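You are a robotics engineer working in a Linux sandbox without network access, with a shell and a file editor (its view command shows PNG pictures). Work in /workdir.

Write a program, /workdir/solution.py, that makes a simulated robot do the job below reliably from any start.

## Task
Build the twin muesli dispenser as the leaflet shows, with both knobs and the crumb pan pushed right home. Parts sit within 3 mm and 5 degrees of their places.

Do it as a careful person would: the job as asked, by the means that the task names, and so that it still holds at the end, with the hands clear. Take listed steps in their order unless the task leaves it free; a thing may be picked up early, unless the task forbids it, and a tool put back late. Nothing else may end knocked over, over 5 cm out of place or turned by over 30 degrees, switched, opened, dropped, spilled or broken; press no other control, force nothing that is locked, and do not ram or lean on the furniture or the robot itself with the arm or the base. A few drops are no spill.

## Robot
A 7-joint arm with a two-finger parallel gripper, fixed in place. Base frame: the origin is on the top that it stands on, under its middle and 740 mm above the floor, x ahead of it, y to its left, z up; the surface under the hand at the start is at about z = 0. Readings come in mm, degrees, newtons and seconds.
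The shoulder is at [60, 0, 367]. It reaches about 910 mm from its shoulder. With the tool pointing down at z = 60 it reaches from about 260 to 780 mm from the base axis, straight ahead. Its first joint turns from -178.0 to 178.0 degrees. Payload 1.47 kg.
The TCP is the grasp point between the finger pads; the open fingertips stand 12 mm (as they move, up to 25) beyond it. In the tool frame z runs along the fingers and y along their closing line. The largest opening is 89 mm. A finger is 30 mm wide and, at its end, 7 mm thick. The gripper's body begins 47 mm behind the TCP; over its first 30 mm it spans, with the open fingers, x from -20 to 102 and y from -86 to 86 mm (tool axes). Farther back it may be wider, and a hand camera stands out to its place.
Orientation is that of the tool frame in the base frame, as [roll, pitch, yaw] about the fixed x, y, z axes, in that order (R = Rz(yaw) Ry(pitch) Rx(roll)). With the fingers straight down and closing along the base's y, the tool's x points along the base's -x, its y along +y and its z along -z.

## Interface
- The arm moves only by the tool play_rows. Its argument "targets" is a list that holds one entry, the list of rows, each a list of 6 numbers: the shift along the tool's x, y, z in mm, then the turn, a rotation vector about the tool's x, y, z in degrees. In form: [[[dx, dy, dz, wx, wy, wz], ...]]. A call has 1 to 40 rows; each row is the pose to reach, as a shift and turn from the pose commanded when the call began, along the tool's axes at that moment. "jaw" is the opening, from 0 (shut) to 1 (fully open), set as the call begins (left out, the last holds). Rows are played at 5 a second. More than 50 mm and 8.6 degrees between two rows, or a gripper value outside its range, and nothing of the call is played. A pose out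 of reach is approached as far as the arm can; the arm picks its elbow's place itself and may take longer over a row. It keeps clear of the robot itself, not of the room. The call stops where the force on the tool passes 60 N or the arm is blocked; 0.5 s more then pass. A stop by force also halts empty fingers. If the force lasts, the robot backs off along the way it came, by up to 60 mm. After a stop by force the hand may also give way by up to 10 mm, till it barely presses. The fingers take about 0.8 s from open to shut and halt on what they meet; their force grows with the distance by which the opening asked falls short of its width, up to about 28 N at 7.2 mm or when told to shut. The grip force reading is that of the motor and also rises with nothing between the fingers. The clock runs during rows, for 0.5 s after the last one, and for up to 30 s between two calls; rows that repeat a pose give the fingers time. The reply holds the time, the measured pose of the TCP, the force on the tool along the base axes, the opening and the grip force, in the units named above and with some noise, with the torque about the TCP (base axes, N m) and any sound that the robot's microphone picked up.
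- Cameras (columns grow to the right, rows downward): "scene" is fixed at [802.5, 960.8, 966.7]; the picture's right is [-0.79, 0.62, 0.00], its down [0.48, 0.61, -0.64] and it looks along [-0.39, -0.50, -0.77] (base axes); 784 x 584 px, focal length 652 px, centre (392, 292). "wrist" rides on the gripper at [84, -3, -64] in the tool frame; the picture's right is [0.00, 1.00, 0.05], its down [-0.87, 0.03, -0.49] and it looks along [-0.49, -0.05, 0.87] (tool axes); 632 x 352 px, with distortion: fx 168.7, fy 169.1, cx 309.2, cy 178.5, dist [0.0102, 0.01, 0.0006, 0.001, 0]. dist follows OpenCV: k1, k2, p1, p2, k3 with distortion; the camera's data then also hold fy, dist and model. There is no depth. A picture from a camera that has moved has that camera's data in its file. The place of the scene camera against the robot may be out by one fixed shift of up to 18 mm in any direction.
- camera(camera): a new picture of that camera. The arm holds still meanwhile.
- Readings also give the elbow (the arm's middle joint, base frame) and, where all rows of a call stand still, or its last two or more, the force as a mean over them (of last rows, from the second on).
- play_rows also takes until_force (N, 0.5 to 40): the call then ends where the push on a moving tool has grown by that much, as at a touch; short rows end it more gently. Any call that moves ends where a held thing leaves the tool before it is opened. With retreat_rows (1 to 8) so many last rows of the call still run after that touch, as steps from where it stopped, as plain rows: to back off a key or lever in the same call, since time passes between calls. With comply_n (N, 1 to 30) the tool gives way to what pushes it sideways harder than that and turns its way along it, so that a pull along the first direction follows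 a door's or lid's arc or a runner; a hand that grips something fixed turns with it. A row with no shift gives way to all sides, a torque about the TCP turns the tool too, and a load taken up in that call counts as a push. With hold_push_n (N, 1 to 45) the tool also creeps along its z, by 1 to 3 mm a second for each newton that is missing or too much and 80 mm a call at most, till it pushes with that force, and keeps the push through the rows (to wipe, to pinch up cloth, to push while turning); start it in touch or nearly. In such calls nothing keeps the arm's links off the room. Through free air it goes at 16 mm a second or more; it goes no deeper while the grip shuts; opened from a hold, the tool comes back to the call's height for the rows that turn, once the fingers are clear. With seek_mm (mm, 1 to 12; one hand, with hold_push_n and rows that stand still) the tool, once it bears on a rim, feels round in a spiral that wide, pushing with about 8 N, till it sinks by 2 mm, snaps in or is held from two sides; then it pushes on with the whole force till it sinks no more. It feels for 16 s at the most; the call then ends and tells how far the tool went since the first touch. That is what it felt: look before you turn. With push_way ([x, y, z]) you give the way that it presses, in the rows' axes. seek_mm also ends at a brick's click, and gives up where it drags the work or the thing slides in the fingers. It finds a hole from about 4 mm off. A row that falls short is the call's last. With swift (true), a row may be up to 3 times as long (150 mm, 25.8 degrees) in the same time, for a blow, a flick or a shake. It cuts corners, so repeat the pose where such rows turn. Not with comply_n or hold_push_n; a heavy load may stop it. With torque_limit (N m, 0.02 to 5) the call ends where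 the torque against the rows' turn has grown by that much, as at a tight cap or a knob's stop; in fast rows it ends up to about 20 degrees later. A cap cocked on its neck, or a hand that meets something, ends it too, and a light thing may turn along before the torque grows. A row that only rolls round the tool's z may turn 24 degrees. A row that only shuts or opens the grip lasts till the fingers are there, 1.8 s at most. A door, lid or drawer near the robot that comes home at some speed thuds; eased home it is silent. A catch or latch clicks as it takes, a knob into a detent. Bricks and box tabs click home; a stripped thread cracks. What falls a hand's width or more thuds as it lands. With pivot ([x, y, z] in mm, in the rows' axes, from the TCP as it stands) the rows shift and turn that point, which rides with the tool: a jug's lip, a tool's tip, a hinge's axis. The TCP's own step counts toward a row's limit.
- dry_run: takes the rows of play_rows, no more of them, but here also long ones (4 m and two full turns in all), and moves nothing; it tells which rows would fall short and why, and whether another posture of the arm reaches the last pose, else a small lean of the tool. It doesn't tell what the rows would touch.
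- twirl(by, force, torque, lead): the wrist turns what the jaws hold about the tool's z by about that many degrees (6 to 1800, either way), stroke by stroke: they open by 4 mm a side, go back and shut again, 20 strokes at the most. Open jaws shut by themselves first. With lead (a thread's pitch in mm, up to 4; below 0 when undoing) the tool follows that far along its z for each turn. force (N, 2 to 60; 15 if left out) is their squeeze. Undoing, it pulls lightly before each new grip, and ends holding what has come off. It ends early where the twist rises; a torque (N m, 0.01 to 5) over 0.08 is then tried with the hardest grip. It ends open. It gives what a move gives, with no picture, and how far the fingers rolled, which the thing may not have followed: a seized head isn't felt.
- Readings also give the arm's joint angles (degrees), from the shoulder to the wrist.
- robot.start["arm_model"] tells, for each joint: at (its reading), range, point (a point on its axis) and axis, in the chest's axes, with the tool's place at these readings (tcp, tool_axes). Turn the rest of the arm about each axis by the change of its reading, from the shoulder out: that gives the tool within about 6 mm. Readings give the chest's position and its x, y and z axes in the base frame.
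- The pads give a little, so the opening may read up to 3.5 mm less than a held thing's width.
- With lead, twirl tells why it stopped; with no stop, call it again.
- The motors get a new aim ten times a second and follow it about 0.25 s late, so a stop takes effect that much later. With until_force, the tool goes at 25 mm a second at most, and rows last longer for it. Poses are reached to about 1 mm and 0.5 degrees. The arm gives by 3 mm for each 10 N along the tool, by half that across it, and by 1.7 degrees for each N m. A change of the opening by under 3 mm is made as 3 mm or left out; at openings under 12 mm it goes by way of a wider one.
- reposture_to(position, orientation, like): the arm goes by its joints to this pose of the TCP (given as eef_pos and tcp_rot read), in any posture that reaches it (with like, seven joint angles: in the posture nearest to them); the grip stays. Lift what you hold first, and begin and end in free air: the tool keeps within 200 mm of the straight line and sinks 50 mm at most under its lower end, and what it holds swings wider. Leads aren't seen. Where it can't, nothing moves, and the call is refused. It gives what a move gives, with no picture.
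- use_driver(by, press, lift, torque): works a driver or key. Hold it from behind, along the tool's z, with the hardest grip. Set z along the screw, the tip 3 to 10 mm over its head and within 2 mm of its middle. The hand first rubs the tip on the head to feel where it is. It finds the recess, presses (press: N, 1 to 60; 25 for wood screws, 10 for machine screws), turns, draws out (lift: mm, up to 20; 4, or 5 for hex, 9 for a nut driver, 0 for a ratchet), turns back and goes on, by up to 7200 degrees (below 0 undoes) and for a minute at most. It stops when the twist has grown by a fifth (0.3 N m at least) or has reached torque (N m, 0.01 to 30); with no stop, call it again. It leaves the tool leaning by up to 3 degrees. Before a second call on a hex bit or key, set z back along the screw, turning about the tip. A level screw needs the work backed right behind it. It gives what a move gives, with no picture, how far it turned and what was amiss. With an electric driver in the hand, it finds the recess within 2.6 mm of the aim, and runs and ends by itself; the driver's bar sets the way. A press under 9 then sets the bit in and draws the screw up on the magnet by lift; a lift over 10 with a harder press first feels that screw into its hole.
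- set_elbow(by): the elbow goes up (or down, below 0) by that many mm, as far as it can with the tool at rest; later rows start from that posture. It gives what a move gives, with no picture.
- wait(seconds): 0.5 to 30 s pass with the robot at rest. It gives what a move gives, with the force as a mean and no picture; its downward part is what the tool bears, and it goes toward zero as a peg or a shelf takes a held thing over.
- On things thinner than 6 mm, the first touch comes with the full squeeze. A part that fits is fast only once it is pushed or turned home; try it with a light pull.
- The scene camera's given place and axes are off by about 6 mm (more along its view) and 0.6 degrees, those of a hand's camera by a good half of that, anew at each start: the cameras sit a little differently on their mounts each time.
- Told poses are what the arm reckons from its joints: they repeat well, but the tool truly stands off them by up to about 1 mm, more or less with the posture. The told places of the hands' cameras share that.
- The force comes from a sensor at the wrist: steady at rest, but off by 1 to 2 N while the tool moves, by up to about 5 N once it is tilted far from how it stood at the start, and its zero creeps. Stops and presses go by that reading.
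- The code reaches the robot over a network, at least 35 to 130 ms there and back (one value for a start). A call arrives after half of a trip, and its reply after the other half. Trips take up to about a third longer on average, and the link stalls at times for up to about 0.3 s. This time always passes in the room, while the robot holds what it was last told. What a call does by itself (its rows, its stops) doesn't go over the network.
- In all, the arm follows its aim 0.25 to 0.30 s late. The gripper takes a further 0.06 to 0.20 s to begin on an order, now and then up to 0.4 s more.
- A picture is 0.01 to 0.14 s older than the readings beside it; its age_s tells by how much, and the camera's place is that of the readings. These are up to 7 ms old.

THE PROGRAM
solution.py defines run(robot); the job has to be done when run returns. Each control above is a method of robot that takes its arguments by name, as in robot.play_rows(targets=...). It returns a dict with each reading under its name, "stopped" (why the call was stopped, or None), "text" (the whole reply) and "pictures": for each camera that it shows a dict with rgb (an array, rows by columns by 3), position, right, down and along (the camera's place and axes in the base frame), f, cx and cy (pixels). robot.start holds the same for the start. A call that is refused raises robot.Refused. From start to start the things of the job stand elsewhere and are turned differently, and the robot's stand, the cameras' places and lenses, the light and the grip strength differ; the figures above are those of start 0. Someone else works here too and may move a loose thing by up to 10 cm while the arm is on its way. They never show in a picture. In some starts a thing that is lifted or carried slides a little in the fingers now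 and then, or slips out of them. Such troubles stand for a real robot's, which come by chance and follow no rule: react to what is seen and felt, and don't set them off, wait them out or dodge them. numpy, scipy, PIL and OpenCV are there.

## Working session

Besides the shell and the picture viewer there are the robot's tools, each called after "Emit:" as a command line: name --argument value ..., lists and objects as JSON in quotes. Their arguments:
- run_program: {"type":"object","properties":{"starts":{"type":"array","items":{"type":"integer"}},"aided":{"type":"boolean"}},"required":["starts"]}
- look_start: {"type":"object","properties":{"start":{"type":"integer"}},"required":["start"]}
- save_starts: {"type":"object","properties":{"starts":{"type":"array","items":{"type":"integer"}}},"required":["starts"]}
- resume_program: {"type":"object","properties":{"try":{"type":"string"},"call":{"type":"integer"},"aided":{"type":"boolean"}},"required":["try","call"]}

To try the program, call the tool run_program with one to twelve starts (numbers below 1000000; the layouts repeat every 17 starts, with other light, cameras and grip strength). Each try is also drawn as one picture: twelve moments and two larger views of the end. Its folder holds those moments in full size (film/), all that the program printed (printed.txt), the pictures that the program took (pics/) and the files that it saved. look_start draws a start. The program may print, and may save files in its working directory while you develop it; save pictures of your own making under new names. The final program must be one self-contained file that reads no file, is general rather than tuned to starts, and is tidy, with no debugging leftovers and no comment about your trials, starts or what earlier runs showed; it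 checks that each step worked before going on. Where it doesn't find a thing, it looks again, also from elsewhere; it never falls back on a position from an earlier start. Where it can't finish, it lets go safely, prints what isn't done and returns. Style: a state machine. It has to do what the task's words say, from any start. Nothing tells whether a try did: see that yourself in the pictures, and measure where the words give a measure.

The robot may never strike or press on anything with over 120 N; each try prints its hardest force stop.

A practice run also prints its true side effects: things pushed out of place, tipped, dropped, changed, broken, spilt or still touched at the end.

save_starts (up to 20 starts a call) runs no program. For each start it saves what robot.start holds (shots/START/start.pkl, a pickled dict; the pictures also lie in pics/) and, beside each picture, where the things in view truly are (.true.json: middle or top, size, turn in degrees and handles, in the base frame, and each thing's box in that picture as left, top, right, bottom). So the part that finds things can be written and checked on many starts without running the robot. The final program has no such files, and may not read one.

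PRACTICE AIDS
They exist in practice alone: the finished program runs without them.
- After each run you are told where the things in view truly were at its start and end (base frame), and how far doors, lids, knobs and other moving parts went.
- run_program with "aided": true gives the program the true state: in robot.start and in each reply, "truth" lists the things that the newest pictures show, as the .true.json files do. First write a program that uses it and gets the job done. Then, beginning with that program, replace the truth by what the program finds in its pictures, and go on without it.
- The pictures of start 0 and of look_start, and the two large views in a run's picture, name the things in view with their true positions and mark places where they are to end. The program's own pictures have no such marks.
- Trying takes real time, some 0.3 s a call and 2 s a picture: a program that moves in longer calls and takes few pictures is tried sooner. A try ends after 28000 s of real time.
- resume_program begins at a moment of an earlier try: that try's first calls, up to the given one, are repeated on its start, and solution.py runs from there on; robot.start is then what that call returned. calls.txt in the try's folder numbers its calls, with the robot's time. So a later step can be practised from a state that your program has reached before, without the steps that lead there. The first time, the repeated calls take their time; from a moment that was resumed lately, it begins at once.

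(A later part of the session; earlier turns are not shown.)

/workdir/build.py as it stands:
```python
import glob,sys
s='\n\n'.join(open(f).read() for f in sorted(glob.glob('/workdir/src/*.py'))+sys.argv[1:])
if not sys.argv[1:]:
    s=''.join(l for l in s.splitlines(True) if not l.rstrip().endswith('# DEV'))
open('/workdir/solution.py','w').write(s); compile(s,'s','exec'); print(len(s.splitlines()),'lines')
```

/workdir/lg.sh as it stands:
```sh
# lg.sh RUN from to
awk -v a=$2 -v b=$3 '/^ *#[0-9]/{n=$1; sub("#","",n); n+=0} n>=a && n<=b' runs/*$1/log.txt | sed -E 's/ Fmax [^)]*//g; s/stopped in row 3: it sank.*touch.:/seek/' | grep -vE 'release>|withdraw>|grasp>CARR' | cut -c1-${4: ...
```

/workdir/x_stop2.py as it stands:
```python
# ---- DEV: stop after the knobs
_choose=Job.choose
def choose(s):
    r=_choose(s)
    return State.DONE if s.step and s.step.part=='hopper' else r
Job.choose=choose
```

```bash
cd /workdir && cat src/37_world.py
```

```text
class World:
    """What is known about the table and everything on it."""

    # In the order in which they are sought: the plainest first.
    STOCK = {"chute": 2, "wheel": 2, "lid": 2, "leaflet": 1, "pan": 1, "rest": 2, "holder": 2,
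             "hopper": 2, "knob": 2, "muesli tag": 1, "granola tag": 1}
    SMALL = "tag", "knob"
    ALIKE = {"rest", "holder"}  # easily taken for each other, so they are sought together
    SURE, LIKELY, FAINT = 0.5, 0.36, 0.27  # levels of `match`
    REACH = 1000  # mm from the robot's base, beyond which nothing is sought

    def __init__(self, mounts):
        self.mounts, self.stand, self.things = mounts, None, []
        self.seated = {}  # the fitted parts, by the labels of their steps
        self.dropped = set()  # the kinds of which a part has fallen, so that it may lie any way
        self.past = []  # the first pictures of the table, less the things that were on it
        self.footprints = []  # points that are known to be on the table
        self.scene_known = False  # whether the scene camera's mount has been fitted

    @property
    def table(self):
        return self.stand.pose[2, 3] if self.stand else 0.0

    @property
    def built(self):
        return [self.stand, *self.seated.values()]

    def named(self, *names):
        return [thing for thing in self.things if thing.name in names]

    def others(self, thing):
        return [other for other in self.things if other is not thing]

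    def loose(self, name):
        return [thing for thing in self.named(name) if thing not in self.seated.values()]

    def seat(self, step):
        """Where a step's part belongs, going by the part that takes it."""
        for host in STEPS:
            if host.label == step.into and host.label in self.seated:
                return self.seated[host.label].frame(inverse(host.seat) @ step.seat)
        return self.stand.frame(step.seat)

    def goals(self, step):
        """The poses in which the hand may leave a step's part."""
        return [self.seat(step) @ shift(y=-step.short) @ twin for twin in SHAPES[step.part].twins]

    def legs(self, step):
        """The legs of a step in the base frame; without a step, those for setting a part aside."""
        return np.array(step.legs if step else [(0, 0, 25)]) @ self.stand.pose[:3, :3].T * self.stand.size

    def table_spots(self, outline):
        """Places where a thing with this outline would be well on the table."""
        spots = grid(self.stand.pose, 600, 300, 20)
        sides = ConvexHull(np.vstack(self.footprints)[:, :2]).equations
        reach = 0.8 * (outline @ sides[:, :2].T).max(0)
        return spots[(spots[:, :2] @ sides[:, :2].T + sides[:, 2] + reach).max(1) < 0]

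    def missing(self):
        return [name for name, count in self.STOCK.items() if len(self.named(name)) < count]

    def lose(self, part):
        self.things.remove(part)
        self.dropped.add(part.name)

    def fallen(self, thing):
        """Whether a thing may have dropped or toppled, and so lie on or against others."""
        return thing.name in self.dropped or (thing.name == "hopper" and thing.pose[2, 2] < 0.5)

    def find_stand(self, views, near):
        turns, spots = [turn(z=angle) for angle in range(0, 360, 3)], grid(shift(*near), 250, 250, 7)
        stands = [guess for size in (0.94, 0.98, 1.02, 1.06)
                  for guess in guesses(Thing("stand", SAME, size), turns, spots, views, [], 2)]
        for stand in stands:
            refit(stand, views, [], (8, 8, 6, 0, 0, 3, 0.03), (5, 4, 3, 2, 1.5))
        stands = [stand for stand in stands if match(stand, views, []) > self.LIKELY]
        if stands:
            self.stand = max(stands, key=lambda stand: match(stand, views, []))
            self.things = [self.stand]
        return bool(stands)

    def calibrate_wrist(self, views):
        """Fits the stand and the wrist camera's mount to views taken with the hand wide open."""
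        fingers, pairs, scores = Shape(finger_solids(round(WIDEST)), 4), [], 0
        offsets = np.vstack([grid(shift(z=z), 8, 8, 1) for z in range(-16, 17)])
        for view in views:
            hand = Thing("fingers", view.robot_parts[0].pose, body=fingers.body)
            hand.shape = fingers
            pairs.append((hand, view))
            scores += rough_match(hand, hand.pose[None], -offsets @ view.told[:3, :3].T, view)
        mount = self.mounts["wrist"] @ shift(*offsets[scores.argmax()])
        stand, pose, size = self.stand, self.stand.pose, self.stand.size

        def apply(values):
            self.mounts["wrist"] = mount @ nudge(values)
            stand.pose, stand.size = pose @ nudge(values[6:]), size + values[12]

        apply(np.zeros(13))
        refit(stand, views, [], (8, 8, 8, 0, 0, 2, 0.03), (6, 5, 4, 3))
        pose, size = stand.pose, stand.size
        fit_edges(pairs + [(stand, view) for view in views], self.things, apply,
                  (2, 2, 3, 0.4, 0.4, 0.4, 5, 5, 5, 0, 0, 2, 0.03), (3, 3, 2.5, 2, 2, 1.5, 1.2))

    def calibrate_scene(self, views):
        """Fits the scene camera's mount to the things that the wrist camera has placed."""
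        def score(mount):
            self.mounts["scene"] = mount
            return sum(rough_match(thing, thing.pose[None], np.zeros((1, 3)), views[-1]).sum()
                       for thing in self.things)

        start = max((shift(*spot) for spot in grid(SAME, 42, 42, 6)), key=score)

        def apply(values):
            self.mounts["scene"] = start @ nudge(values)

        fit_edges(list(itertools.product(self.things, views)), self.things, apply,
                  (15, 15, 20, 0.8, 0.8, 0.8), (6, 5, 4, 3, 2, 2, 1.5))
        self.scene_known = True

    def areas(self, name, spots):
        """These spots of the table, and the higher ones among them at which such a thing may lie."""
        tops, spots = [], spots[(PEDESTAL.body.distance(spots + (0, 0, 85)) > -10) & (length(spots) < self.REACH)]
        for host in self.things if name in self.dropped else self.named("rest") * name.endswith(self.SMALL):
            for middle, half_x, half_y in host.shape.ledges:
                under = (np.abs(host.local(spots) - middle)[:, :2] < (half_x, half_y)).all(1)
                if under.any():
                    tops.append(grid(host.frame(shift(*middle)), half_x + 6, half_y + 7, 3))
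                    spots = spots[~under | (middle[2] > 20)]
        if name in self.dropped:
            gaps = np.min([thing.body.distance(thing.local(spots)) for thing in self.things], 0)
            tops.append(spots[gaps < SHAPES[name].body.radius] + (0, 0, 9))
        return [area for area in (spots, *tops) if len(area)]

    def sightings(self, model, rest, spots, views, others, count):
        """Things like the model, lying in one way, where the views suggest them."""
        turns = resting_turns(model, rest, 440 / (model.body.radius + 10))
        tries = [guess for area in self.areas(model.name, spots)
                 for guess in guesses(model, turns, area, views, others, count)]
        if len(model.shape.twins) == 1:
            tries += [model.at(guess.pose @ HALF_TURN) for guess in tries[:4]]
        if model.name == "hopper" and rest is model.shape.rests[0]:
            tries += [model.at(holder.frame(shift(z=9))) for holder in self.named("holder")
                      if holder.pose[2, 2] > 0 and length(spots - holder.middle).min() < 20]
        shown = [(guess, best_views(guess, views, others, 6)) for guess in tries]
        found = [self.settled(guess, best, others) for guess, best in shown if len(best) > min(2, len(views) / 4)]
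        return [way for thing in found for way in (self.supported(thing, others) if self.fallen(thing) else [thing])]

    def supported(self, thing, others):
        """What may be true of a level sighting: itself, the same leaning on something, or nothing."""
        bed = self.bedded(thing, others)
        if bed.askew:
            return [self.settled(guess, thing.views, others) for guess in (bed.at(thing.pose), bed)]
        return [thing, *self.propped(thing, others)] if thing.foot < bed.foot + 2.5 else []

    def propped(self, thing, others):
        """Sightings of a lying hopper with its mouth raised, if there is something beside the mouth to bear it."""
        if thing.name != "hopper" or abs(thing.pose[2, 2]) > 0.5:
            return []
        mouth = thing.world(thing.shape.skin[thing.shape.skin[:, 2] > 140])
        if all(other.body.distance(other.local(mouth)).min() > 12 for other in others):
            return []
        edge, axis = shift(*thing.world((0, 0, 48.5))[:2], thing.foot), np.cross(thing.pose[:3, 2], (0, 0, 1))
        poses = [edge @ turn(*axis * angle) @ inverse(edge) @ thing.pose for angle in (6, 13, 20)]
        return [self.settled(Thing(thing.name, pose, thing.size, askew=True), thing.views, others) for pose in poses]

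    def bedded(self, thing, others):
        """The thing as it would come to lie on the table and on whatever else is under it."""
        points, middle = thing.world(thinned(thing.shape.skin, 400)), thing.world(thing.shape.core.mean(0))
        levels = np.arange(max(self.table, thing.foot - 30), thing.foot + 32)
        columns, ground = points[:, None] * (1, 1, 0) + np.outer(levels - 1.7, (0, 0, 1)), levels[0]
        for other in others:
            if length(other.middle - middle) < other.body.radius + thing.body.radius + 30:
                inside = other.body.distance(other.local(columns)) < -1.2
                ground = np.maximum(ground, np.where(inside, levels, levels[0]).max(1))
        arms = np.column_stack([np.ones(len(points)), (points - middle)[:, :2]])
        rise, x, y = linprog((1, 0, 0), -arms, points[:, 2] - ground, bounds=[(None, None), *[(-0.7, 0.7)] * 2]).x
        bed = thing.at(shift(*middle + (0, 0, rise)) @ turn(*np.degrees([y, -x])) @ shift(*-middle) @ thing.pose)
        bed.askew = np.hypot(x, y) > 0.03
        return bed

    def settled(self, thing, views, others):
        """The thing, fitted to the views and scored by them."""
        refit(thing, views, others, (5, 5, 4, 6, 6, 5) if thing.askew else (5, 5, 0.5, 0, 0, 5), (3.5, 2.5, 2, 1.5))
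        thing.views, thing.score = views, match(thing, views, others)
        if thing.name == "pan":  # only the handle tells its front from its back
            thing.score += 0.3 * (handle_match(thing, views, others) - 0.3)
        strayed = thing.name.endswith(self.SMALL) and thing.foot < self.table + 3
        if thing.askew or (strayed and thing.name not in self.dropped):
            thing.score *= 0.87  # so many poses offer many chance likenesses
        if thing.name in self.dropped:  # what showed at that place before the fall is something else
            thing.score -= max(0, match(thing, best_views(thing, self.past, others, 4), others) - self.FAINT)
            if thing.name.endswith("tag"):
                thing.score *= 0.6 + 0.4 * ramp(lettering(thing, views, others), -0.12, 0.08)
        return thing

    def quarter_turns(self, tag, others):
        """Sightings like this one, but with each other edge of the tag as its foot."""
        middle = shift(*tag.body.middle)
        return [self.settled(tag.at(tag.frame(middle @ turn(y=angle) @ inverse(middle))), tag.views, others)
                for angle in (90, 180, 270)]

    def distinct(self, found, others):
        """Those of the sightings that can all be true, the best first."""
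        chosen = []
        for thing in sorted(found, key=lambda thing: -thing.score):
            if not any(self.clash(thing, other) for other in [*others, *chosen]):
                chosen.append(thing)
        return chosen

    def sift(self, found, others, count):
        """The best of the sightings, after trying each a little to every side."""
        best = self.distinct(found, others)[:count + 2]
        nearby = [self.settled(thing.at(shift(*turn(z=angle)[:3, 0] * 4) @ thing.pose), thing.views, others)
                  for thing in best for angle in range(0, 360, 72)]
        return self.distinct(best + nearby, others)[:count]

    def find(self, name, views, spots, others, count):
        """Up to so many things of one kind that the views show at these spots."""
        model, found = Thing(name, SAME, self.stand.size), []
        views = [view.without(others) for view in views]
        for rest in model.shape.rests:
            found = self.sift(found + self.sightings(model, rest, spots, views, others, 4 + 3 * count), others, count)
            if sum(thing.score > self.SURE for thing in found) == count and name not in self.dropped:
                break
        if found and name in self.dropped and name.endswith("tag"):
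            found = self.sift(found + self.quarter_turns(found[0], others), others, count)
        for thing in found:
            thing.views = [view.source for view in thing.views]
        return [thing for thing in found if thing.score > self.FAINT]

    def find_missing(self, views):
        """Adds the missing things that the views show, and returns them."""
        known, spots = len(self.things), grid(self.stand.pose @ shift(y=30), 650, 320, 5)
        for name in self.missing():
            usable = [view for view in views if view.camera == "wrist" or self.scene_known]
            if name == "leaflet":
                self.calibrate_scene([view for view in views if view.camera == "scene"])
                self.find_leaflet(views)
            else:
                found = []
                for kind in self.missing():
                    if kind == name or {kind, name} == self.ALIKE:
                        found += self.find(kind, usable, spots, self.things, self.STOCK[kind] - len(self.named(kind)))
                self.things += self.distinct(found, [])
        return self.things[known:]

    def find_seated(self, part, step, views):
        """Adds a missing part if the views show it at or near its seat.  Tells whether they do."""
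        views = [view.without(self.things) for view in views]
        self.follow_seated(part, step, views)
        if match(part, views, self.things) > self.LIKELY:
            self.things.append(part)
        return part in self.things

    def confirm(self, thing, views):
        """Keeps a doubtful thing only if closer views show it, and as they show it."""
        self.things.remove(thing)
        found = self.find(thing.name, views + thing.views, self.near(thing, 24, 3), self.things, 1)
        self.things += [thing for thing in found if thing.score > self.LIKELY]

    def near(self, thing, reach, step):
        """Spots of the table around a thing."""
        return grid(shift(*thing.middle[:2], self.table), reach, reach, step)

    def clash(self, thing, other):
        """Whether two things cannot both be where they seem to be."""
        if (thing.shape.hue == "wood") != (other.shape.hue == "wood"):
            return False
        if self.fallen(thing) and thing.name != other.name:
            return other.body.distance(other.local(thing.world(thing.shape.core))).min() < -3.5
        return (length(thing.middle - other.middle) < 20
                or max(overlap(thing, other), overlap(other, thing)) > 5)

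    def find_leaflet(self, views):
        turns = [turn(z=heading(self.stand.pose) + angle) for angle in np.arange(-6, 7, 1.5)]
        spots = grid(self.stand.pose @ shift(y=250), 600, 200, 7)
        boards = [guess for size in (0.92, 0.95, 0.98, 1.01, 1.04, 1.07)
                  for guess in guesses(Thing("leaflet", SAME, size), turns, spots, views, [], 1)]
        for board in boards:
            refit(board, views, self.things, (8, 8, 0, 0, 0, 2, 0.03), (5, 4, 3, 2, 1.5))
            board.score = match(board, views, self.things)
        boards.sort(key=lambda board: -board.score)
        self.things += [board for board in boards[:1] if board.score > self.LIKELY]

    def follow(self, thing, views):
        """Finds a loose thing anew at about its place.  Tells how well it shows."""
        others = self.others(thing)
        thing.views = views + best_views(thing, thing.views, others, 3)
        refit(thing, thing.views, others, (3, 3, *[2 * thing.askew] * 3, 3), (4, 3, 2, 1.5))
        thing.score = match(thing, views, others, by_colour=False)
        return thing.score

    def relocate(self, thing, views):
        """Moves a thing to a place nearby if the views show it much better there."""
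        here = match(thing, views, self.others(thing), by_colour=False)
        for moved in self.find(thing.name, views, self.near(thing, 112, 4), self.others(thing), 1):
            if moved.score > max(here + 0.1, self.LIKELY) and (here < self.LIKELY or self.clash(moved, thing)):
                thing.pose, thing.views, thing.score = nearest_twin(moved, thing.pose), moved.views, moved.score

    def follow_others(self, part, views):
        """Finds the other loose things that have been moved.  Tells whether there are any."""
        moved = False
        for thing in self.things:
            if thing is not part and thing not in self.built and thing.name != "leaflet":
                points, others, pose = thing.world(thing.shape.core), self.others(thing), thing.pose
                showing = [view for view in views
                           if view.sees(points, others).mean() * view.detail(thing.middle) > 0.35]
                thing.score = max((match(thing, [view], others, by_colour=False) for view in showing), default=1)
                if thing.score < self.FAINT:
                    self.relocate(thing, views)
                    moved |= thing.pose is not pose
        return moved

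    def follow_held(self, part, taken, gap, views):
        """Finds out how far the part has slid or swung from the pose `taken`.  Tells how well it shows."""
        def pinched(guess):
            skin = carry(inverse(tool), guess.world(part.shape.skin))
            return (np.abs(np.abs(skin - (0, 0, fingertip(gap) - 20)) - (0, gap / 2, 0)) < (15, 5, 20)).all(1).any()

        def fitted(pose, play):
            guess = part.at(pose)
            refit(guess, views, others, (play, 0.05, 2 + play, 0.1, 1.5 + play, spin), (4, 3, 2, 1.5), pads)
            change = min(8, *(sum(mismatch(guess, known)) for known in (part.pose, taken)))
            rise = np.clip((guess.middle - part.at(taken).middle)[2] - 1, 0, 4) * (mismatch(guess, taken)[1] < 15)
            doubt = 0.008 * change + 0.02 * rise + 0.01 * play
            guess.score = pinched(guess) * match(guess, views, others, by_colour=False) - doubt
            guess.raw = guess.score + doubt, play  # DEV
            return guess

        def moved(side, slide, swing):
            return pads @ shift(side, 0, slide) @ turn(y=swing) @ inverse(pads) @ taken

        tool, others, spin = views[0].robot_parts[0].pose, self.others(part), 3 if part.name == "lid" else 0.1
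        pads = tool @ shift(z=15) @ turn(y=np.degrees(np.arctan2(-tool[2, 0], -tool[2, 2])))
        found, good = [fitted(part.pose, 0.1)], self.LIKELY if part.shape.clear else self.SURE
        for enough, play, moves in ((1, 0.1, ([0], range(0, 31, 5), (0, -7, 7))),
                                    (good, 3, ((-9, -4, 4, 9), (0, 6, 12), (-6, 6)))):
            if all(guess.score < enough for guess in found):
                found += [fitted(moved(*move), play) for move in itertools.product(*moves)]
        if all(guess.score < (self.FAINT if part.shape.hue == "dark" else self.LIKELY) for guess in found):
            views, widest = [view.without(others) for view in views], 120 if part.name == "hopper" else 18
            turns = np.array([moved(0, 0, swing) for swing in range(-widest, widest + 1, 3)])
            spots = grid(shift(z=20) @ turn(x=90), 60, 60, 3) @ pads[:3, :3].T
            scores = sum(rough_match(part, turns, spots, view) for view in views)
            likeliest = filter(pinched, itertools.islice(peaks(part, turns, spots, scores, 10, 10), 300))
            found += [fitted(guess.pose, 4) for guess in itertools.islice(likeliest, 30)]
        self.found = found  # DEV
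        best = max(found, key=lambda guess: guess.score)
        self.seen = best.pose  # DEV
        if best.score > max(0.22, match(part, views, others, by_colour=False)) and max(mismatch(best, part.pose)) > 1.3:
            part.pose = nearest_twin(best, part.pose)
        return best.score

    def follow_stand(self, views):
        """Finds the stand anew, with all that is fitted to it: it slides easily.

        A held part may block the wrist camera, so only the scene camera can tell that it is elsewhere.
        """
        def fitted(guess):
            for _ in range(4):  # one fit follows it by a few millimetres only
                before = guess.pose
                riders = [thing.at(before @ inverse(self.stand.pose) @ thing.pose) for thing in self.built[1:]]
                refit(guess, views, loose + riders, (3, 3, 0, 0, 0, 1.5), (7, 5, 3, 2, 1.5))
                if max(apart(guess.pose, before)) < 1.2:
                    break
            guess.score = max(match(guess, shown, loose + riders) for shown in (views, scenes))
            return guess

        loose = [thing for thing in self.things if thing not in self.built]
        scenes = [view for view in views if view.camera == "scene"]
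        stand = fitted(self.stand.at(self.stand.pose))
        if scenes and stand.score < self.SURE:
            turns = [turn(z=heading(stand.pose) + angle) for angle in range(-40, 41, 2)]
            for guess in map(fitted, guesses(stand, turns, self.near(stand, 112, 4), scenes, [], 4)):
                if guess.score > max(stand.score, self.LIKELY) + 0.1:
                    stand = guess
        if stand.score > self.LIKELY:
            slide = stand.pose @ inverse(self.stand.pose)
            for thing in self.built:
                thing.pose = slide @ thing.pose
        return stand.score

    def sway(self, tag, step, view):
        """By how many degrees a tag leans in its slot, going by a picture of it edge-on."""
        def score(angle):
            poses = [self.seat(step) @ shift(y=side) @ turn(x=angle) for side in np.arange(-2, 2.1, 0.4)]
            return max(match(tag.at(pose), [view], self.others(tag), by_colour=False) for pose in poses)

        angles = np.arange(-8, 9)
        return np.average(angles, weights=np.exp(60 * np.array([score(angle) for angle in angles])))

    def follow_seated(self, part, step, views):
        """Finds how a part sits at or near its seat.  Tells how well it shows."""
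        seat, way, others, found = self.seat(step), unit(self.legs(step)[-1]), self.others(part), []
        pivot = shift(*part.at(seat).middle - seat[:3, 3]) @ seat
        poses = [shift(*way * out) @ pivot @ turn(y=tilt) @ inverse(pivot) @ seat
                 for out, tilt in ((0, 0), (5, 0), (11, 0), (20, 0), (6, -15), (6, 15))]
        for guess in map(part.at, [part.pose, *poses]):
            refit(guess, views, others, (2, 2, 2, 2, 2, 2), (4, 3, 2, 1.5))
            doubt = 0.004 * min(sum(misfit(guess, pose)) for pose in (seat, part.pose))
            found.append((match(guess, views, others, by_colour=False) - doubt, guess))
        score, best = max(found, key=lambda entry: entry[0])
        part.pose, part.views = best.pose, views
        return score
```

```bash
cd /workdir && grep -n "def lookouts" -A32 src/50_plan.py; cat src/40_arm.py
```

```text
340:    def lookouts(self, subject, count, joints):
341-        """(Pose, joints) for close looks at a thing from different sides."""
342-        options, chosen, point = [], [], subject.middle
343-        others = [thing for thing in self.things if thing is not subject and not thing.shape.clear]
344-        for side, distance, roll in itertools.product(range(0, 360, 30), (170, 250, 320), (0, 90, -90, 180)):
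345-            sight = shift(*point) @ turn(z=side) @ turn(y=33) @ shift(z=distance) @ DOWN
346-            pose = sight @ turn(z=roll) @ turn(y=18) @ shift(*np.negative(self.lens))
347-            hand = carry(pose, hand_skin(round(WIDEST), self.lens))
348-            if (hand[:, 2].min() > self.table + OVER_ALL and self.room(hand, 40) > 35
349-                    and not any(thing.hides(point[None] + 25 * UP, sight[:3, 3]) for thing in others)):
350-                cost, ends = self.viewpoint(pose)
351-                if ends:
352-                    options.append((cost + distance / 4, side, ends[0]))
353-        while options and len(chosen) < count:
354-            _, side, end = min(options, key=lambda option: (
355-                option[0] + np.abs(option[2][1] - joints).max() / 15
356-                + sum(max(0, 100 - abs(wrap(option[1] - other))) for other, _ in chosen)))
357-            chosen.append((side, end))
358-            joints = end[1]
359-        return [end for _, end in chosen]
360-
361-
362-class Strategy:
363-    """Decides which part is moved next, and where to."""
364-
365-    EASY, HARD = 68, 160  # costs of plans
366-
367-    def __init__(self, arm, world):
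368-        self.arm, self.world = arm, world
369-        self.shunned = []  # tool poses at which something went wrong
370-        self.cleared = []  # poses of parts that will stay within reach
371-
372-    def planner(self, without=None, things=None):
# --------------------------------------------------------------------------
# Moving the arm
# --------------------------------------------------------------------------

class Stuck(Exception):
    """A move that cannot be made, or was cut short."""


def pose_of(reply):
    pose = shift(*reply["eef_pos"])
    pose[:3, :3] = Rotation.from_euler("xyz", reply["tcp_rot"], degrees=True).as_matrix()
    return pose


class Arm:
    """The robot's controls.  `pose` is where the tool is, `aim` where it was told to be."""

    def __init__(self, robot):
        self.robot = robot
        self.take(robot.start, pose_of(robot.start))
        self.chain = Chain(robot.start)
        lens = carry(inverse(self.pose), robot.start["pictures"]["wrist"]["position"])
        self.lens = tuple(lens.round())
        self.mounts = {"wrist": np.eye(4), "scene": np.eye(4)}

    def take(self, reply, aim):
        """Keeps a call's readings, and raises Stuck if it did not get to its aim."""
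        self.pose, self.joints = pose_of(reply), np.array(reply["joint angles"], float)
        self.gap, self.force = reply["finger_gap"], np.array(reply["force"], float)
        self.aim = aim
        if reply["stopped"] or max(apart(aim, self.pose)) > 8:
            if reply["stopped"] or length(self.force) < 12:  # or else the arm only gives
                self.aim = self.pose
            raise Stuck(reply["stopped"] or "the arm fell short")

    def rows(self, poses):
        steps = [inverse(self.aim) @ pose for pose in poses]
        return [[step[:3, 3].tolist() + turn_vector(step).tolist() for step in steps]]

    def trace(self, poses, **options):
        """Goes through the poses, one a row."""
        poses = poses + poses[-1:]
        for first in range(0, len(poses), 40):
            batch = poses[first:first + 40]
            self.take(self.robot.play_rows(targets=self.rows(batch), **options), batch[-1])

    def move(self, target, step=30.0, **options):
        """Goes straight to the target, `step` mm a row."""
        self.trace(between(self.aim, target, step), **options)

    def move_by(self, offset, step=30.0, **options):
        self.move(shift(*offset) @ self.aim, step, **options)

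    def inch(self, offset, arrived):
        """Repeats a tiny step, a limited number of times, until `arrived()` holds."""
        for _ in range(16):
            if not arrived():
                self.move_by(offset)

    def settle(self, target):
        """Goes the last bit to the target, making up for the play in the joints."""
        for _ in range(3):
            if max(apart(target, self.pose)) > 0.35:
                self.move(target @ inverse(self.pose) @ self.aim, 6)

    def swing(self, joints, pose=None):
        """Goes by the joints to a posture, in legs that are short enough to be foreseen."""
        pose = self.chain.place(joints)[0] if pose is None else pose
        stops, last = [(joints, pose)], self.joints
        while stops:
            joints, pose = stops[-1]
            stride = np.abs((joints - last) / (55, 55, 55, 55, 60, 60, 130)).max()
            if stride < 1:
                angles = Rotation.from_matrix(pose[:3, :3]).as_euler("xyz", degrees=True)
                try:
                    self.take(self.robot.reposture_to(position=pose[:3, 3].tolist(),
                                                      orientation=angles.tolist(), like=joints.tolist()), pose)
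                    last = stops.pop()[0]
                    continue
                except self.robot.Refused:
                    if stride < 0.15:
                        self.move(pose)
                        last = stops.pop()[0]
                        continue
            halfway = (joints + last) / 2
            stops.append((halfway, self.chain.place(halfway)[0]))

    def seek(self, way, width):
        """Presses lightly along `way` and feels round, `width` mm wide, until the held part sinks in."""
        reply = self.robot.play_rows(targets=self.rows([self.aim] * 3), hold_push_n=5, seek_mm=width,
                                     push_way=(way @ self.aim[:3, :3]).tolist())
        self.take({**reply, "stopped": None}, pose_of(reply))

    def open_to(self, gap):
        """Sets the opening and waits for the fingers."""
        self.trace([self.aim] * 5, jaw=float(np.clip(gap / WIDEST, 0, 1)))

    def look(self, camera):
        """A new picture, with the parts of the robot that may be in its way."""
        parts = [Thing("hand", self.pose, body=hand_body(round(self.gap))), PEDESTAL]
        limbs = [rod(self.chain.shoulder * (1, 1, 0.4), self.chain.shoulder, 65)]
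        if camera == "scene":
            parts[0].body = hand_body(round(self.gap), self.lens)
            limbs += [rod(*limb) for limb in self.chain.limbs(self.joints)]
        parts.append(Thing("arm", SAME, body=Body(limbs)))
        return View(self.robot.camera(camera=camera)["pictures"][camera], camera, self.mounts, parts)
```

```bash
cd /workdir && python3 build.py x_log.py x_stop2.py
```

```text
2642 lines
```

Emit:
run_program --starts '[141,75]' --aided true

```text
start 141: the program ran to its end; ended at 815 s after 587 calls; force stops 0; side effects: none; picture: runs/061_start141/film.png
truly, at the start (base frame, mm): crumb pan middle [417.0, -303.0, 17.0], turned 35.0 degrees; muesli tag middle [281.0, -413.0, 28.0], turned 39.0 degrees; chute middle [42.0, -213.0, 46.0], turned -15.0 degrees; paddle wheel middle [114.0, -275.0, 19.0], turned 71.0 degrees; portion knob middle [231.0, -445.0, 21.0], turned 30.0 degrees; hopper middle [-38.0, -331.0, 82.0], turned -154.0 degrees; hopper lid middle [28.0, -509.0, 16.0], turned -13.0 degrees; granola tag middle [650.0, -171.0, 28.0], turned -126.0 degrees; chute middle [313.0, 5.0, 46.0], turned -119.0 degrees; paddle wheel middle [537.0, -108.0, 19.0], turned 42.0 degrees; portion knob middle [602.0, -209.0, 21.0], turned 45.0 degrees; hopper middle [527.0, 93.0, 74.0], turned -67.0 degrees; hopper lid middle [807.0, -18.0, 16.0], turned 38.0 degrees; dispenser stand middle [318.0, -154.0, 68.0], turned 34.0 degrees; parts rest middle [265.0, -427.0, 11.0], turned 30.0 degrees
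truly, at the end (base frame, mm): crumb pan middle [311.0, -147.0, 27.0], turned 34.0 degrees; muesli tag middle [222.0, -241.0, 146.0], turned 34.0 degrees; chute middle [253.0, -178.0, 147.0], turned 34.0 degrees; paddle wheel middle [365.0, -103.0, 153.0], turned -146.0 degrees; portion knob middle [261.0, -190.0, 153.0], turned 34.0 degrees; hopper middle [-38.0, -331.0, 82.0], turned -154.0 degrees; hopper lid middle [28.0, -509.0, 16.0], turned -13.0 degrees; granola tag middle [435.0, -99.0, 146.0], turned -146.0 degrees; chute middle [366.0, -104.0, 147.0], turned -146.0 degrees; paddle wheel middle [253.0, -177.0, 153.0], turned 34.0 degrees; portion knob middle [374.0, -117.0, 153.0], turned 34.0 degrees; hopper middle [527.0, 93.0, 74.0], turned -67.0 degrees; hopper lid middle [807.0, -18.0, 16.0], turned 38.0 degrees; dispenser stand middle [315.0, -150.0, 68.0], turned 34.0 degrees; parts rest middle [265.0, -427.0, 11.0], turned 30.0 degrees; hopper holder middle [-38.0, -331.0, 11.0], turned 26.0 degrees
END mem 654

start 75: the program ran to its end; ended at 970 s after 668 calls; force stops 0; side effects: none; picture: runs/061_start75/film.png
truly, at the start (base frame, mm): crumb pan middle [528.0, 56.0, 14.0], turned 76.0 degrees; muesli tag middle [549.0, 300.0, 24.0], turned 71.0 degrees; chute middle [208.0, -152.0, 42.0], turned 18.0 degrees; paddle wheel middle [338.0, -112.0, 17.0], turned 73.0 degrees; portion knob middle [410.0, -160.0, 18.0], turned 75.0 degrees; hopper middle [153.0, -251.0, 77.0], turned 81.0 degrees; hopper lid middle [344.0, -367.0, 13.0], turned -115.0 degrees; granola tag middle [458.0, -115.0, 24.0], turned 68.0 degrees; chute middle [297.0, 310.0, 42.0], turned -150.0 degrees; paddle wheel middle [404.0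, 323.0, 17.0], turned 86.0 degrees; portion knob middle [515.0, 256.0, 18.0], turned 69.0 degrees; hopper middle [386.0, 561.0, 69.0], turned 70.0 degrees; hopper lid middle [549.0, 484.0, 13.0], turned 169.0 degrees; dispenser stand middle [332.0, 92.0, 63.0], turned 75.0 degrees; parts rest middle [421.0, -124.0, 8.0], turned 75.0 degrees; parts rest middle [544.0, 284.0, 8.0], turned 64.0 degrees
truly, at the end (base frame, mm): crumb pan middle [316.0, 95.0, 24.0], turned 73.0 degrees; muesli tag middle [307.0, -31.0, 139.0], turned 73.0 degrees; chute middle [292.0, 34.0, 139.0], turned 73.0 degrees; paddle wheel middle [291.0, 34.0, 146.0], turned -107.0 degrees; portion knob middle [343.0, 154.0, 145.0], turned 73.0 degrees; hopper middle [153.0, -251.0, 77.0], turned 81.0 degrees; hopper lid middle [344.0, -367.0, 13.0], turned -115.0 degrees; granola tag middle [378.0, 204.0, 139.0], turned 73.0 degrees; chute middle [330.0, 158.0, 139.0], turned -107.0 degrees; paddle wheel middle [328.0, 158.0, 146.0], turned 73.0 degrees; portion knob middle [306.0, 30.0, 145.0], turned 73.0 degrees; hopper middle [386.0, 561.0, 69.0], turned 70.0 degrees; hopper lid middle [549.0, 484.0, 13.0], turned 169.0 degrees; dispenser stand middle [321.0, 93.0, 63.0], turned 73.0 degrees; parts rest middle [421.0, -124.0, 8.0], turned 75.0 degrees; hopper holder middle [153.0, -251.0, 8.0], turned 81.0 degrees
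END right wheel[-0.9,2.6,0.6;0,0] mem 706
```

```bash
cd /workdir && for r in 061_start141 061_start75; do grep -n -A14 "== .* knob" runs/$r/log.txt | sed -E 's/ Fmax [^)]*//g' | grep -vE 'release>|withdraw>|grasp>CARR' | cut -c1-260; echo; done
```

```text
63:#440 choose>APPR == right knob cost 29 w31 lean 0,0  cpu7
64-#451 approach>GRAS  knob[0,-0.2,0.2|60] knob[0.2,0,-0.2|59] knob[-0.1,0.6,-0.2|42]
66-#460 carry>THRE  held[0,-1.6,-0.8|48] stand[0.1,0.5,0|72] held[0,0.1,0.1|52] stand[0.1,0.4,-0.1|74] stand[0.2,0.4,-0.1|70]
67-#483 thread>RELE  creep(-2.4) stand[-0.1,0.4,0.5|72]
70-#494 check>CHOO  stand[-0.1,-0.3,-0.1|77] seated[0.9,-0.1,0.1,1.4,0,-0.2|60]
71:#494 choose>APPR == left knob cost 34 w31 lean 15,15 
72-#507 approach>GRAS  knob[0.1,-0.1,-0.1|65] knob[0.2,0.1,-0.4|69] knob[0.2,0.3,-0.1|62]
74-#516 carry>THRE  held[-0.4,-1.5,-0.3|47] stand[0.1,0.5,-0.1|72] held[-0.1,-0.3,-0.3|50] stand[0.1,0.2,-0.1|73] stand[-0.1,0,0.1|70]
75-#540 thread>RELE  creep(-2.1) stand[-0.1,1.3,-0.2|75]
78-#552 check>CHOO  stand[0,-0.4,0|77] seated[0.4,0.4,0,2.6,-0.1,-0.1|59]
79-#552 choose>REVI  
80-#562 revisit>STEA  stand[-0.1,0.2,0|74]
81-#563 steady>WITH  sway -0.0/[0]
83-#568 check>CHOO  stand[0.2,0,0|75] seated[0.4,-0.4,0.9,-0.8,1.1,-0.3|62]
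84-#568 choose>REVI  
85-#580 revisit>STEA  stand[0.3,0,0.1|74]

62:#446 choose>APPR == right knob cost 29 w30 lean 0,0  cpu8
63-#459 approach>GRAS  knob[0.4,-0.1,-0.7|58] knob[-0.1,0.3,-0.3|59] knob[-0.1,0.8,-0.1|51]
65-#468 carry>THRE  held[0,0.4,0.5|48] stand[0.1,0.7,-0.1|70] held[0,0.6,0.6|56] stand[-0.1,0.4,-0.1|72] stand[-0.2,0.2,0|70]
66-#492 thread>RELE  creep(-2) stand[0.4,0.1,0.3|70]
69-#503 check>CHOO  stand[-0.4,-0.4,-0.1|74] seated[0,0.3,-0.4,1.4,0,0|56]
70:#503 choose>APPR == left knob cost 46 w30 lean 0,0 
71-#515 approach>GRAS  knob[0.1,0.1,-0.2|58] knob[-0.2,0.4,-0.2|68] knob[-0.2,0.4,-0.3|58]
73-#524 carry>THRE  held[0,-1.3,-0.6|44] stand[0.5,0.4,-0.2|69] held[0,-0.9,-0.6|52] stand[0.1,0.2,0|72] stand[0,0.1,0.1|70]
74-#574 thread>RELE  creep(15) creep(3.1) creep(4.9) stand[-1.2,9.3,-2.2|72] creep(3.5) stand[-0.1,0.2,-0.1|69]
77-#594 push>CHEC  stand[-0.2,0.1,0.1|67] creep(-0.4)
78-#601 check>CHOO  stand[0,0.1,0|72] seated[0.3,0.3,-0.2,1.8,-0.2,0.6|46]
79-#601 choose>REVI  
80-#611 revisit>STEA  stand[-0.3,-0.4,-0.1|68]
81-#612 steady>WITH  sway 0.9/[0]
83-#617 check>CHOO  stand[-0.2,-0.2,0|68] seated[0.2,0.2,-0.1,-0.1,-0.6,0.1|58]
84-#617 choose>REVI  
```

```bash
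cd /workdir && python3 build.py && awk 'length>120' solution.py | wc -l; grep -n "DEV\|TODO\|start [0-9]\|trial\|earlier run" solution.py; python3 -m pyflakes solution.py 2>&1 | head; cat src/00_head.py src/20_parts.py
```

```text
2516 lines
0
python3.13: No module named pyflakes
"""Builds the twin muesli dispenser.

The parts are found by fitting edge models to the pictures of both cameras.
Grasps and paths are planned against those models, every part is fed into its
seat by feel, and each step is checked before the next.  The job itself is the
state machine `Job` at the end of this file.

Units: mm, degrees, newtons.  Poses are 4x4 matrices in the base frame.
"""
import contextlib
import copy
import enum
import functools
import heapq
import itertools
from collections import Counter, defaultdict, namedtuple

import cv2
import numpy as np
from scipy.optimize import linprog
from scipy.spatial import ConvexHull, cKDTree
from scipy.spatial.transform import Rotation
# --------------------------------------------------------------------------
# The things on the table, at nominal size
# --------------------------------------------------------------------------

# A way to hold a part.  `frame` is the place between the pads (y: the closing
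# line, z: along the fingers), about whose y the tool may lean by up to `span`.
# `bites` are the lengths by which the fingertips may pass that place, the best first.
# A `shallow` grip takes the edges of a flat thing with the pads' foremost corners.
# Once lifted, the part may `swing` down between the pads by up to so many degrees.
Grip = namedtuple("Grip", "frame width bites cost shallow span swing", defaults=[False, 180, 0])

SAME, HALF_TURN, DOWN = np.eye(4), turn(z=180), turn(x=180)


class Shape:
    """One kind of thing.

    `twins` are the turns that leave it looking the same, `rests` the ways in
    which it can lie (the usual one first), and `hue` names its colour.  Other things
    can lie on its `ledges`, each given by its middle, half its width and half its depth.
    What tips over easily is given a wider `berth` by the hand.  The `presses` are
    like grips, but the fingers stay open and bear on a face, to slide the thing along.
    """

    def __init__(self, solids, spacing, twins=(SAME,), rests=(SAME,), grips=(), hue=None,
                 clear=False, ledges=(), berth=0, presses=()):
        self.body, self.presses = Body(solids), presses
        self.twins, self.grips, self.hue, self.clear, self.ledges = twins, grips, hue, clear, ledges
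        self.rests = [shift(z=-carry(rest, self.body.corners)[:, 2].min())
                      @ shift(*-carry(rest, self.body.middle)[:2]) @ rest for rest in rests]
        self.outline = Outline(self.body, spacing)
        self.skin = self.body.skin(max(4.0, 1.4 * spacing))
        self.bounds = self.skin + berth * np.sign(self.skin - self.body.middle)
        cloud = np.random.default_rng(0).uniform(self.skin.min(0), self.skin.max(0), (600, 3))
        self.core = cloud[self.body.distance(cloud) < 0][:60]


def stand_shape():
    solids = [box(-160, 160, -85, 85, 0, 8.5), box(-160, 160, 61, 71.5, 8.5, 111.6),
              box(-160, 160, -35, -7, 111.6, 125), box(-160, 160, 27, 71.5, 111.6, 125),
              box(-48, 48, -7, 27, 111.6, 125)]
    for side in (-1, 1):
        solids += [box(side * 88, side * 160, -7, 27, 111.6, 125),
                   box(side * 106.7, side * 112.7, -85, 58, 8.5, 16.5)]
        solids += [wall + (side * 128.2, -24, 0)
                   for wall in walls((28.7, 5.6, 125), (28.7, 5.6, 137), 3)]
    return Shape(solids, 4, ledges=[((0, 18, 125), 160, 53), ((0, 0, 8.5), 160, 85)])


def pan_shape():
    rim = loft(oblong(104, 54, 4.5), oblong(100, 50, 4.5), oblong(105, 55, 14), oblong(102.5, 52.5, 14))
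    solids = [box(-104, 104, -54, 54, 0, 4.5), box(-25, 25, -54.5, -50.5, 2, 36.3)]
    solids += [rim[rim[:, axis] * side > 0] for axis in (0, 1) for side in (-1, 1)]
    return Shape(solids, 2.5, grips=[Grip(shift(0, -52.5, 27) @ DOWN, 4, (10, 4), 0)])


def tag_shape(hue):
    solids = [loft(oblong(24, 1.2, 0), oblong(25, 2, 2), oblong(25, 2, 45))]
    grips = [Grip(shift(x, 0, 38) @ DOWN, 4, (15, 8, 3), abs(x)) for x in (0, -12, 12, -24, 24)]
    grips += [Grip(shift(z=35) @ turn(z=90) @ DOWN, 50, (10,), 30)]
    grips += [Grip(shift(0, 4, z) @ turn(x=90) @ turn(z=90), 50, (4,), 40 + abs(z - 34), True) for z in (34, 40, 22, 8)]
    grips += [Grip(shift(x, 4, 22.5) @ turn(x=90), 45, (4,), 60 + abs(x), True) for x in (0, -18, 18)]
    return Shape(solids, 1.5, (SAME, HALF_TURN), (SAME, turn(x=90)), grips, hue, berth=2.5)


def chute_shape():
    solids = [loft(oblong(17.4, 14.4, 0), oblong(19.4, 16.4, 3), oblong(19.4, 16.4, 24)),
              box(-28, 28, -23, 23, 24, 27)]
    for side in (-1, 1):
        solids += [box(side * 25, side * 28, -23, 23, 24, 94), box(-28, 28, side * 20, side * 23, 24, 45.5)]
        solids += [box(end * 8.6, end * 28, side * 20, side * 23, 45.5, 94) for end in (-1, 1)]
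    grips = [Grip(shift(z=76) @ turn(z=90) @ DOWN, 56, (16, 6, -4), 0), Grip(shift(z=76) @ DOWN, 46, (16, 6, -4), 3)]
    grips += [Grip(shift(26.5, 0, 86) @ turn(z=90) @ DOWN, 3, (10, 4), 20),
              Grip(shift(0, 21.5, 86) @ DOWN, 3, (10, 4), 20)]
    return Shape(solids, 2, (SAME, HALF_TURN), (SAME, turn(x=90), turn(y=90), DOWN), grips, "red")


def wheel_shape():
    """Its axle lies along y."""
    solids = [carry(turn(x=90), loft(circle(8, -28), circle(8, 28)))]
    solids += [carry(turn(y=angle), box(-22.5, 22.5, -18.5, 18.5, -1.5, 1.5)) for angle in (0, 60, 120)]
    twins = [turn(y=angle) @ end for angle in range(0, 360, 60) for end in (SAME, HALF_TURN)]
    grips = [Grip(DOWN, 56, (11, 8), 0), Grip(turn(x=90), 40.5, (11,), 15), Grip(turn(z=90) @ DOWN, 45, (11,), 20)]
    return Shape(solids, 2, twins, (SAME, turn(x=90)), grips, "blue")


def knob_shape():
    """Its shaft points along y, from the outer face of its head."""
    shaft = carry(turn(z=30), loft(circle(4.6, 24, 6), circle(4.6, 67, 6), circle(2.7, 72, 6)))
    solids = [loft(circle(9, 0), circle(9, 0.8)), loft(circle(15.5, 0.8), circle(15.5, 24)), shaft]
    grips = [Grip(shift(y=y) @ turn(y=roll) @ turn(z=90) @ DOWN, 31.5, (9, 5), cost + abs(roll) / 10)
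             for roll in (0, -15, 15, 30) for y, cost in ((1, 0), (12, 10))]
    return Shape([carry(turn(x=-90), solid) for solid in solids], 1.5,
                 [turn(y=angle) for angle in range(0, 360, 60)], (SAME, turn(x=90)), grips, "dark")


def hopper_shape():
    solids = [box(-24.4, 24.4, -19.4, 19.4, 0, 17), loft(oblong(24.4, 19.4, 17), oblong(55, 42.5, 48.5))]
    solids += walls((55, 42.5, 48.5), (55, 42.5, 149), 3)
    grips = [Grip(shift(x, 41, 134) @ DOWN, 3, (15, 6), abs(x) / 3) for x in (0, -20, 20)]
    grips += [Grip(shift(53.5, y, 134) @ turn(z=90) @ DOWN, 3, (15, 6), 4 + abs(y) / 3) for y in (0, -12, 12)]
    grips += [Grip(shift(z=-2) @ turn(z=side), width, (17, 11), 20, span=90) for side, width in ((0, 38.8), (90, 48.8))]
    presses = [Grip(turn(z=side) @ shift(0, half, 99) @ turn(x=90) @ turn(z=angle), 60, (-4,), 0, True, 45)
               for side, half in ((0, 42.5), (90, 55)) for angle in range(0, 180, 30)]
    return Shape(solids, 2.5, (SAME, HALF_TURN), (SAME, turn(x=90), turn(y=90), DOWN), grips,
                 clear=True, presses=presses)


def lid_shape():
    solids = [loft(oblong(49.3, 36.8, 0), oblong(51.3, 38.8, 2), oblong(51.3, 38.8, 8)),
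              box(-57, 57, -44.5, 44.5, 8, 11),
              loft(circle(6, 11), circle(6, 22)), loft(circle(11, 22), circle(11, 33))]
    grips = [Grip(shift(z=27.5) @ turn(z=angle) @ DOWN, 22, (11, 5), 0) for angle in range(0, 180, 15)]
    presses = [Grip(shift(x, y, 11) @ turn(z=angle) @ DOWN, 14, (-4, -9), 0, True, 60)
               for x, y in ((44, -31), (46, 0), (44, 31), (0, 33)) for angle in range(0, 180, 15)]
    return Shape(solids, 2, (SAME, HALF_TURN), grips=grips, ledges=[((0, 0, 11), 57, 44)], presses=presses)


def rest_shape():
    solids = [box(-56.5, 56.5, -40, 40, 0, 6), box(-53.2, -25.2, 19.2, 28.4, 6, 17),
              box(-53.2, -44.2, 19.2, 28.4, 17, 23), box(-34.2, -25.2, 19.2, 28.4, 17, 23)]
    solids += [wall + (25.7, -20.3, 0) for wall in walls((28.6, 5.6, 6), (28.6, 5.6, 18), 3)]
    return Shape(solids, 3, hue="wood", ledges=[((0, 0, 6), 60, 44)])


def holder_shape():
    solids = [box(-50, 50, -40, 40, 0, 5.5)] + walls((35.5, 30.8, 5.5), (35.5, 30.8, 23), 10.3)
    return Shape(solids, 3, (SAME, HALF_TURN), (SAME, DOWN), hue="wood")


def leaflet_shape():
    board = loft(oblong(221.5, 1.5, 0) + (0, -100, 0), oblong(221.5, 1.5, 280) + (0, 50, 0))
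    return Shape([box(-221.5, 221.5, -101.5, 101.5, 0, 3), board], 8)


SHAPES = {
    "stand": stand_shape(), "pan": pan_shape(),
    "muesli tag": tag_shape("green"), "granola tag": tag_shape("orange"),
    "chute": chute_shape(), "wheel": wheel_shape(), "knob": knob_shape(),
    "hopper": hopper_shape(), "lid": lid_shape(), "rest": rest_shape(), "holder": holder_shape(),
    "leaflet": leaflet_shape(),
    "cartons": Shape([box(-950, -730, 35, 260, 0, 235)], 8),  # on the next table, as seen from the stand
}

# The leaflet's steps.  Each part has its `seat` on the stand (x: to the right as
# seen from the front, y: to the back) and goes `into` another.  Where the hand has
# no room at the seat, it sets the part down `short` of it, to the front.  The
# `legs` lead from there out into the open; the part comes in along them.
Step = namedtuple("Step", "label part seat into legs short", defaults=[0])
SIDES = (("left", -68), ("right", 68))
STEPS = [
    Step("crumb pan", "pan", shift(0, 5, 10), "stand", [(0, 0, 21), (0, -60, 0)], 55),
    Step("muesli tag", "muesli tag", shift(-128.2, -24, 125), "stand", [(0, 0, 26)]),
    Step("granola tag", "granola tag", shift(128.2, -24, 125), "stand", [(0, 0, 26)]),
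    *[Step(f"{side} chute", "chute", shift(x, 10, 101), "stand", [(0, 0, 38)]) for side, x in SIDES],
    *[Step(f"{side} wheel", "wheel", shift(x, 10, 154.5), f"{side} chute", [(0, 0, 76)]) for side, x in SIDES],
    *[Step(f"{side} knob", "knob", shift(x, -40.5, 154.5), f"{side} wheel", [(0, -57, 0)]) for side, x in SIDES],
    *[Step(f"{side} hopper", "hopper", shift(x, 10, 181), f"{side} chute", [(0, 0, 28)]) for side, x in SIDES],
    *[Step(f"{side} lid", "lid", shift(x, 10, 322), f"{side} hopper", [(0, 0, 22)]) for side, x in SIDES],
]
# The parts that are pushed home, and the point on each that takes the push.
PUSH_POINTS = {"pan": (0, -54.5, 20), "knob": (0, 0, 0)}


class Thing:
    """A shape at a place and a size."""

    def __init__(self, name, pose, size=1.0, body=None, askew=False):
        self.name, self.pose, self.size = name, pose, size
        self.shape = SHAPES.get(name)
        self.body = body or self.shape.body
        self.askew = askew  # whether it leans on something, rather than lying in one of its ways
        self.views, self.score = [], 0  # the best pictures of it at this place, and how well they show it

    def at(self, pose):
        return Thing(self.name, pose, self.size, self.body, self.askew)

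    def world(self, points):
        return carry(self.pose, np.asarray(points, float) * self.size)

    def local(self, points):
        return carry(inverse(self.pose), points) / self.size

    def frame(self, nominal):
        """Where a pose that is given on the nominal shape lies."""
        return self.pose @ shift(*nominal[:3, 3] * (self.size - 1)) @ nominal

    @property
    def middle(self):
        return self.world(self.body.middle)

    @property
    def foot(self):
        return self.world(self.body.corners)[:, 2].min()

    def hides(self, points, eye):
        """Which of the points it hides from the eye."""
        rays, middle = unit(points - eye), self.middle - eye
        near = length(middle - (rays @ middle)[:, None] * rays) < self.body.radius * self.size
        index = np.flatnonzero(near)
        for first in range(0, len(index), 4000):
            batch = index[first:first + 4000]
            near[batch] = self.body.hides(self.local(points[batch]), self.local(eye))
        return near
```

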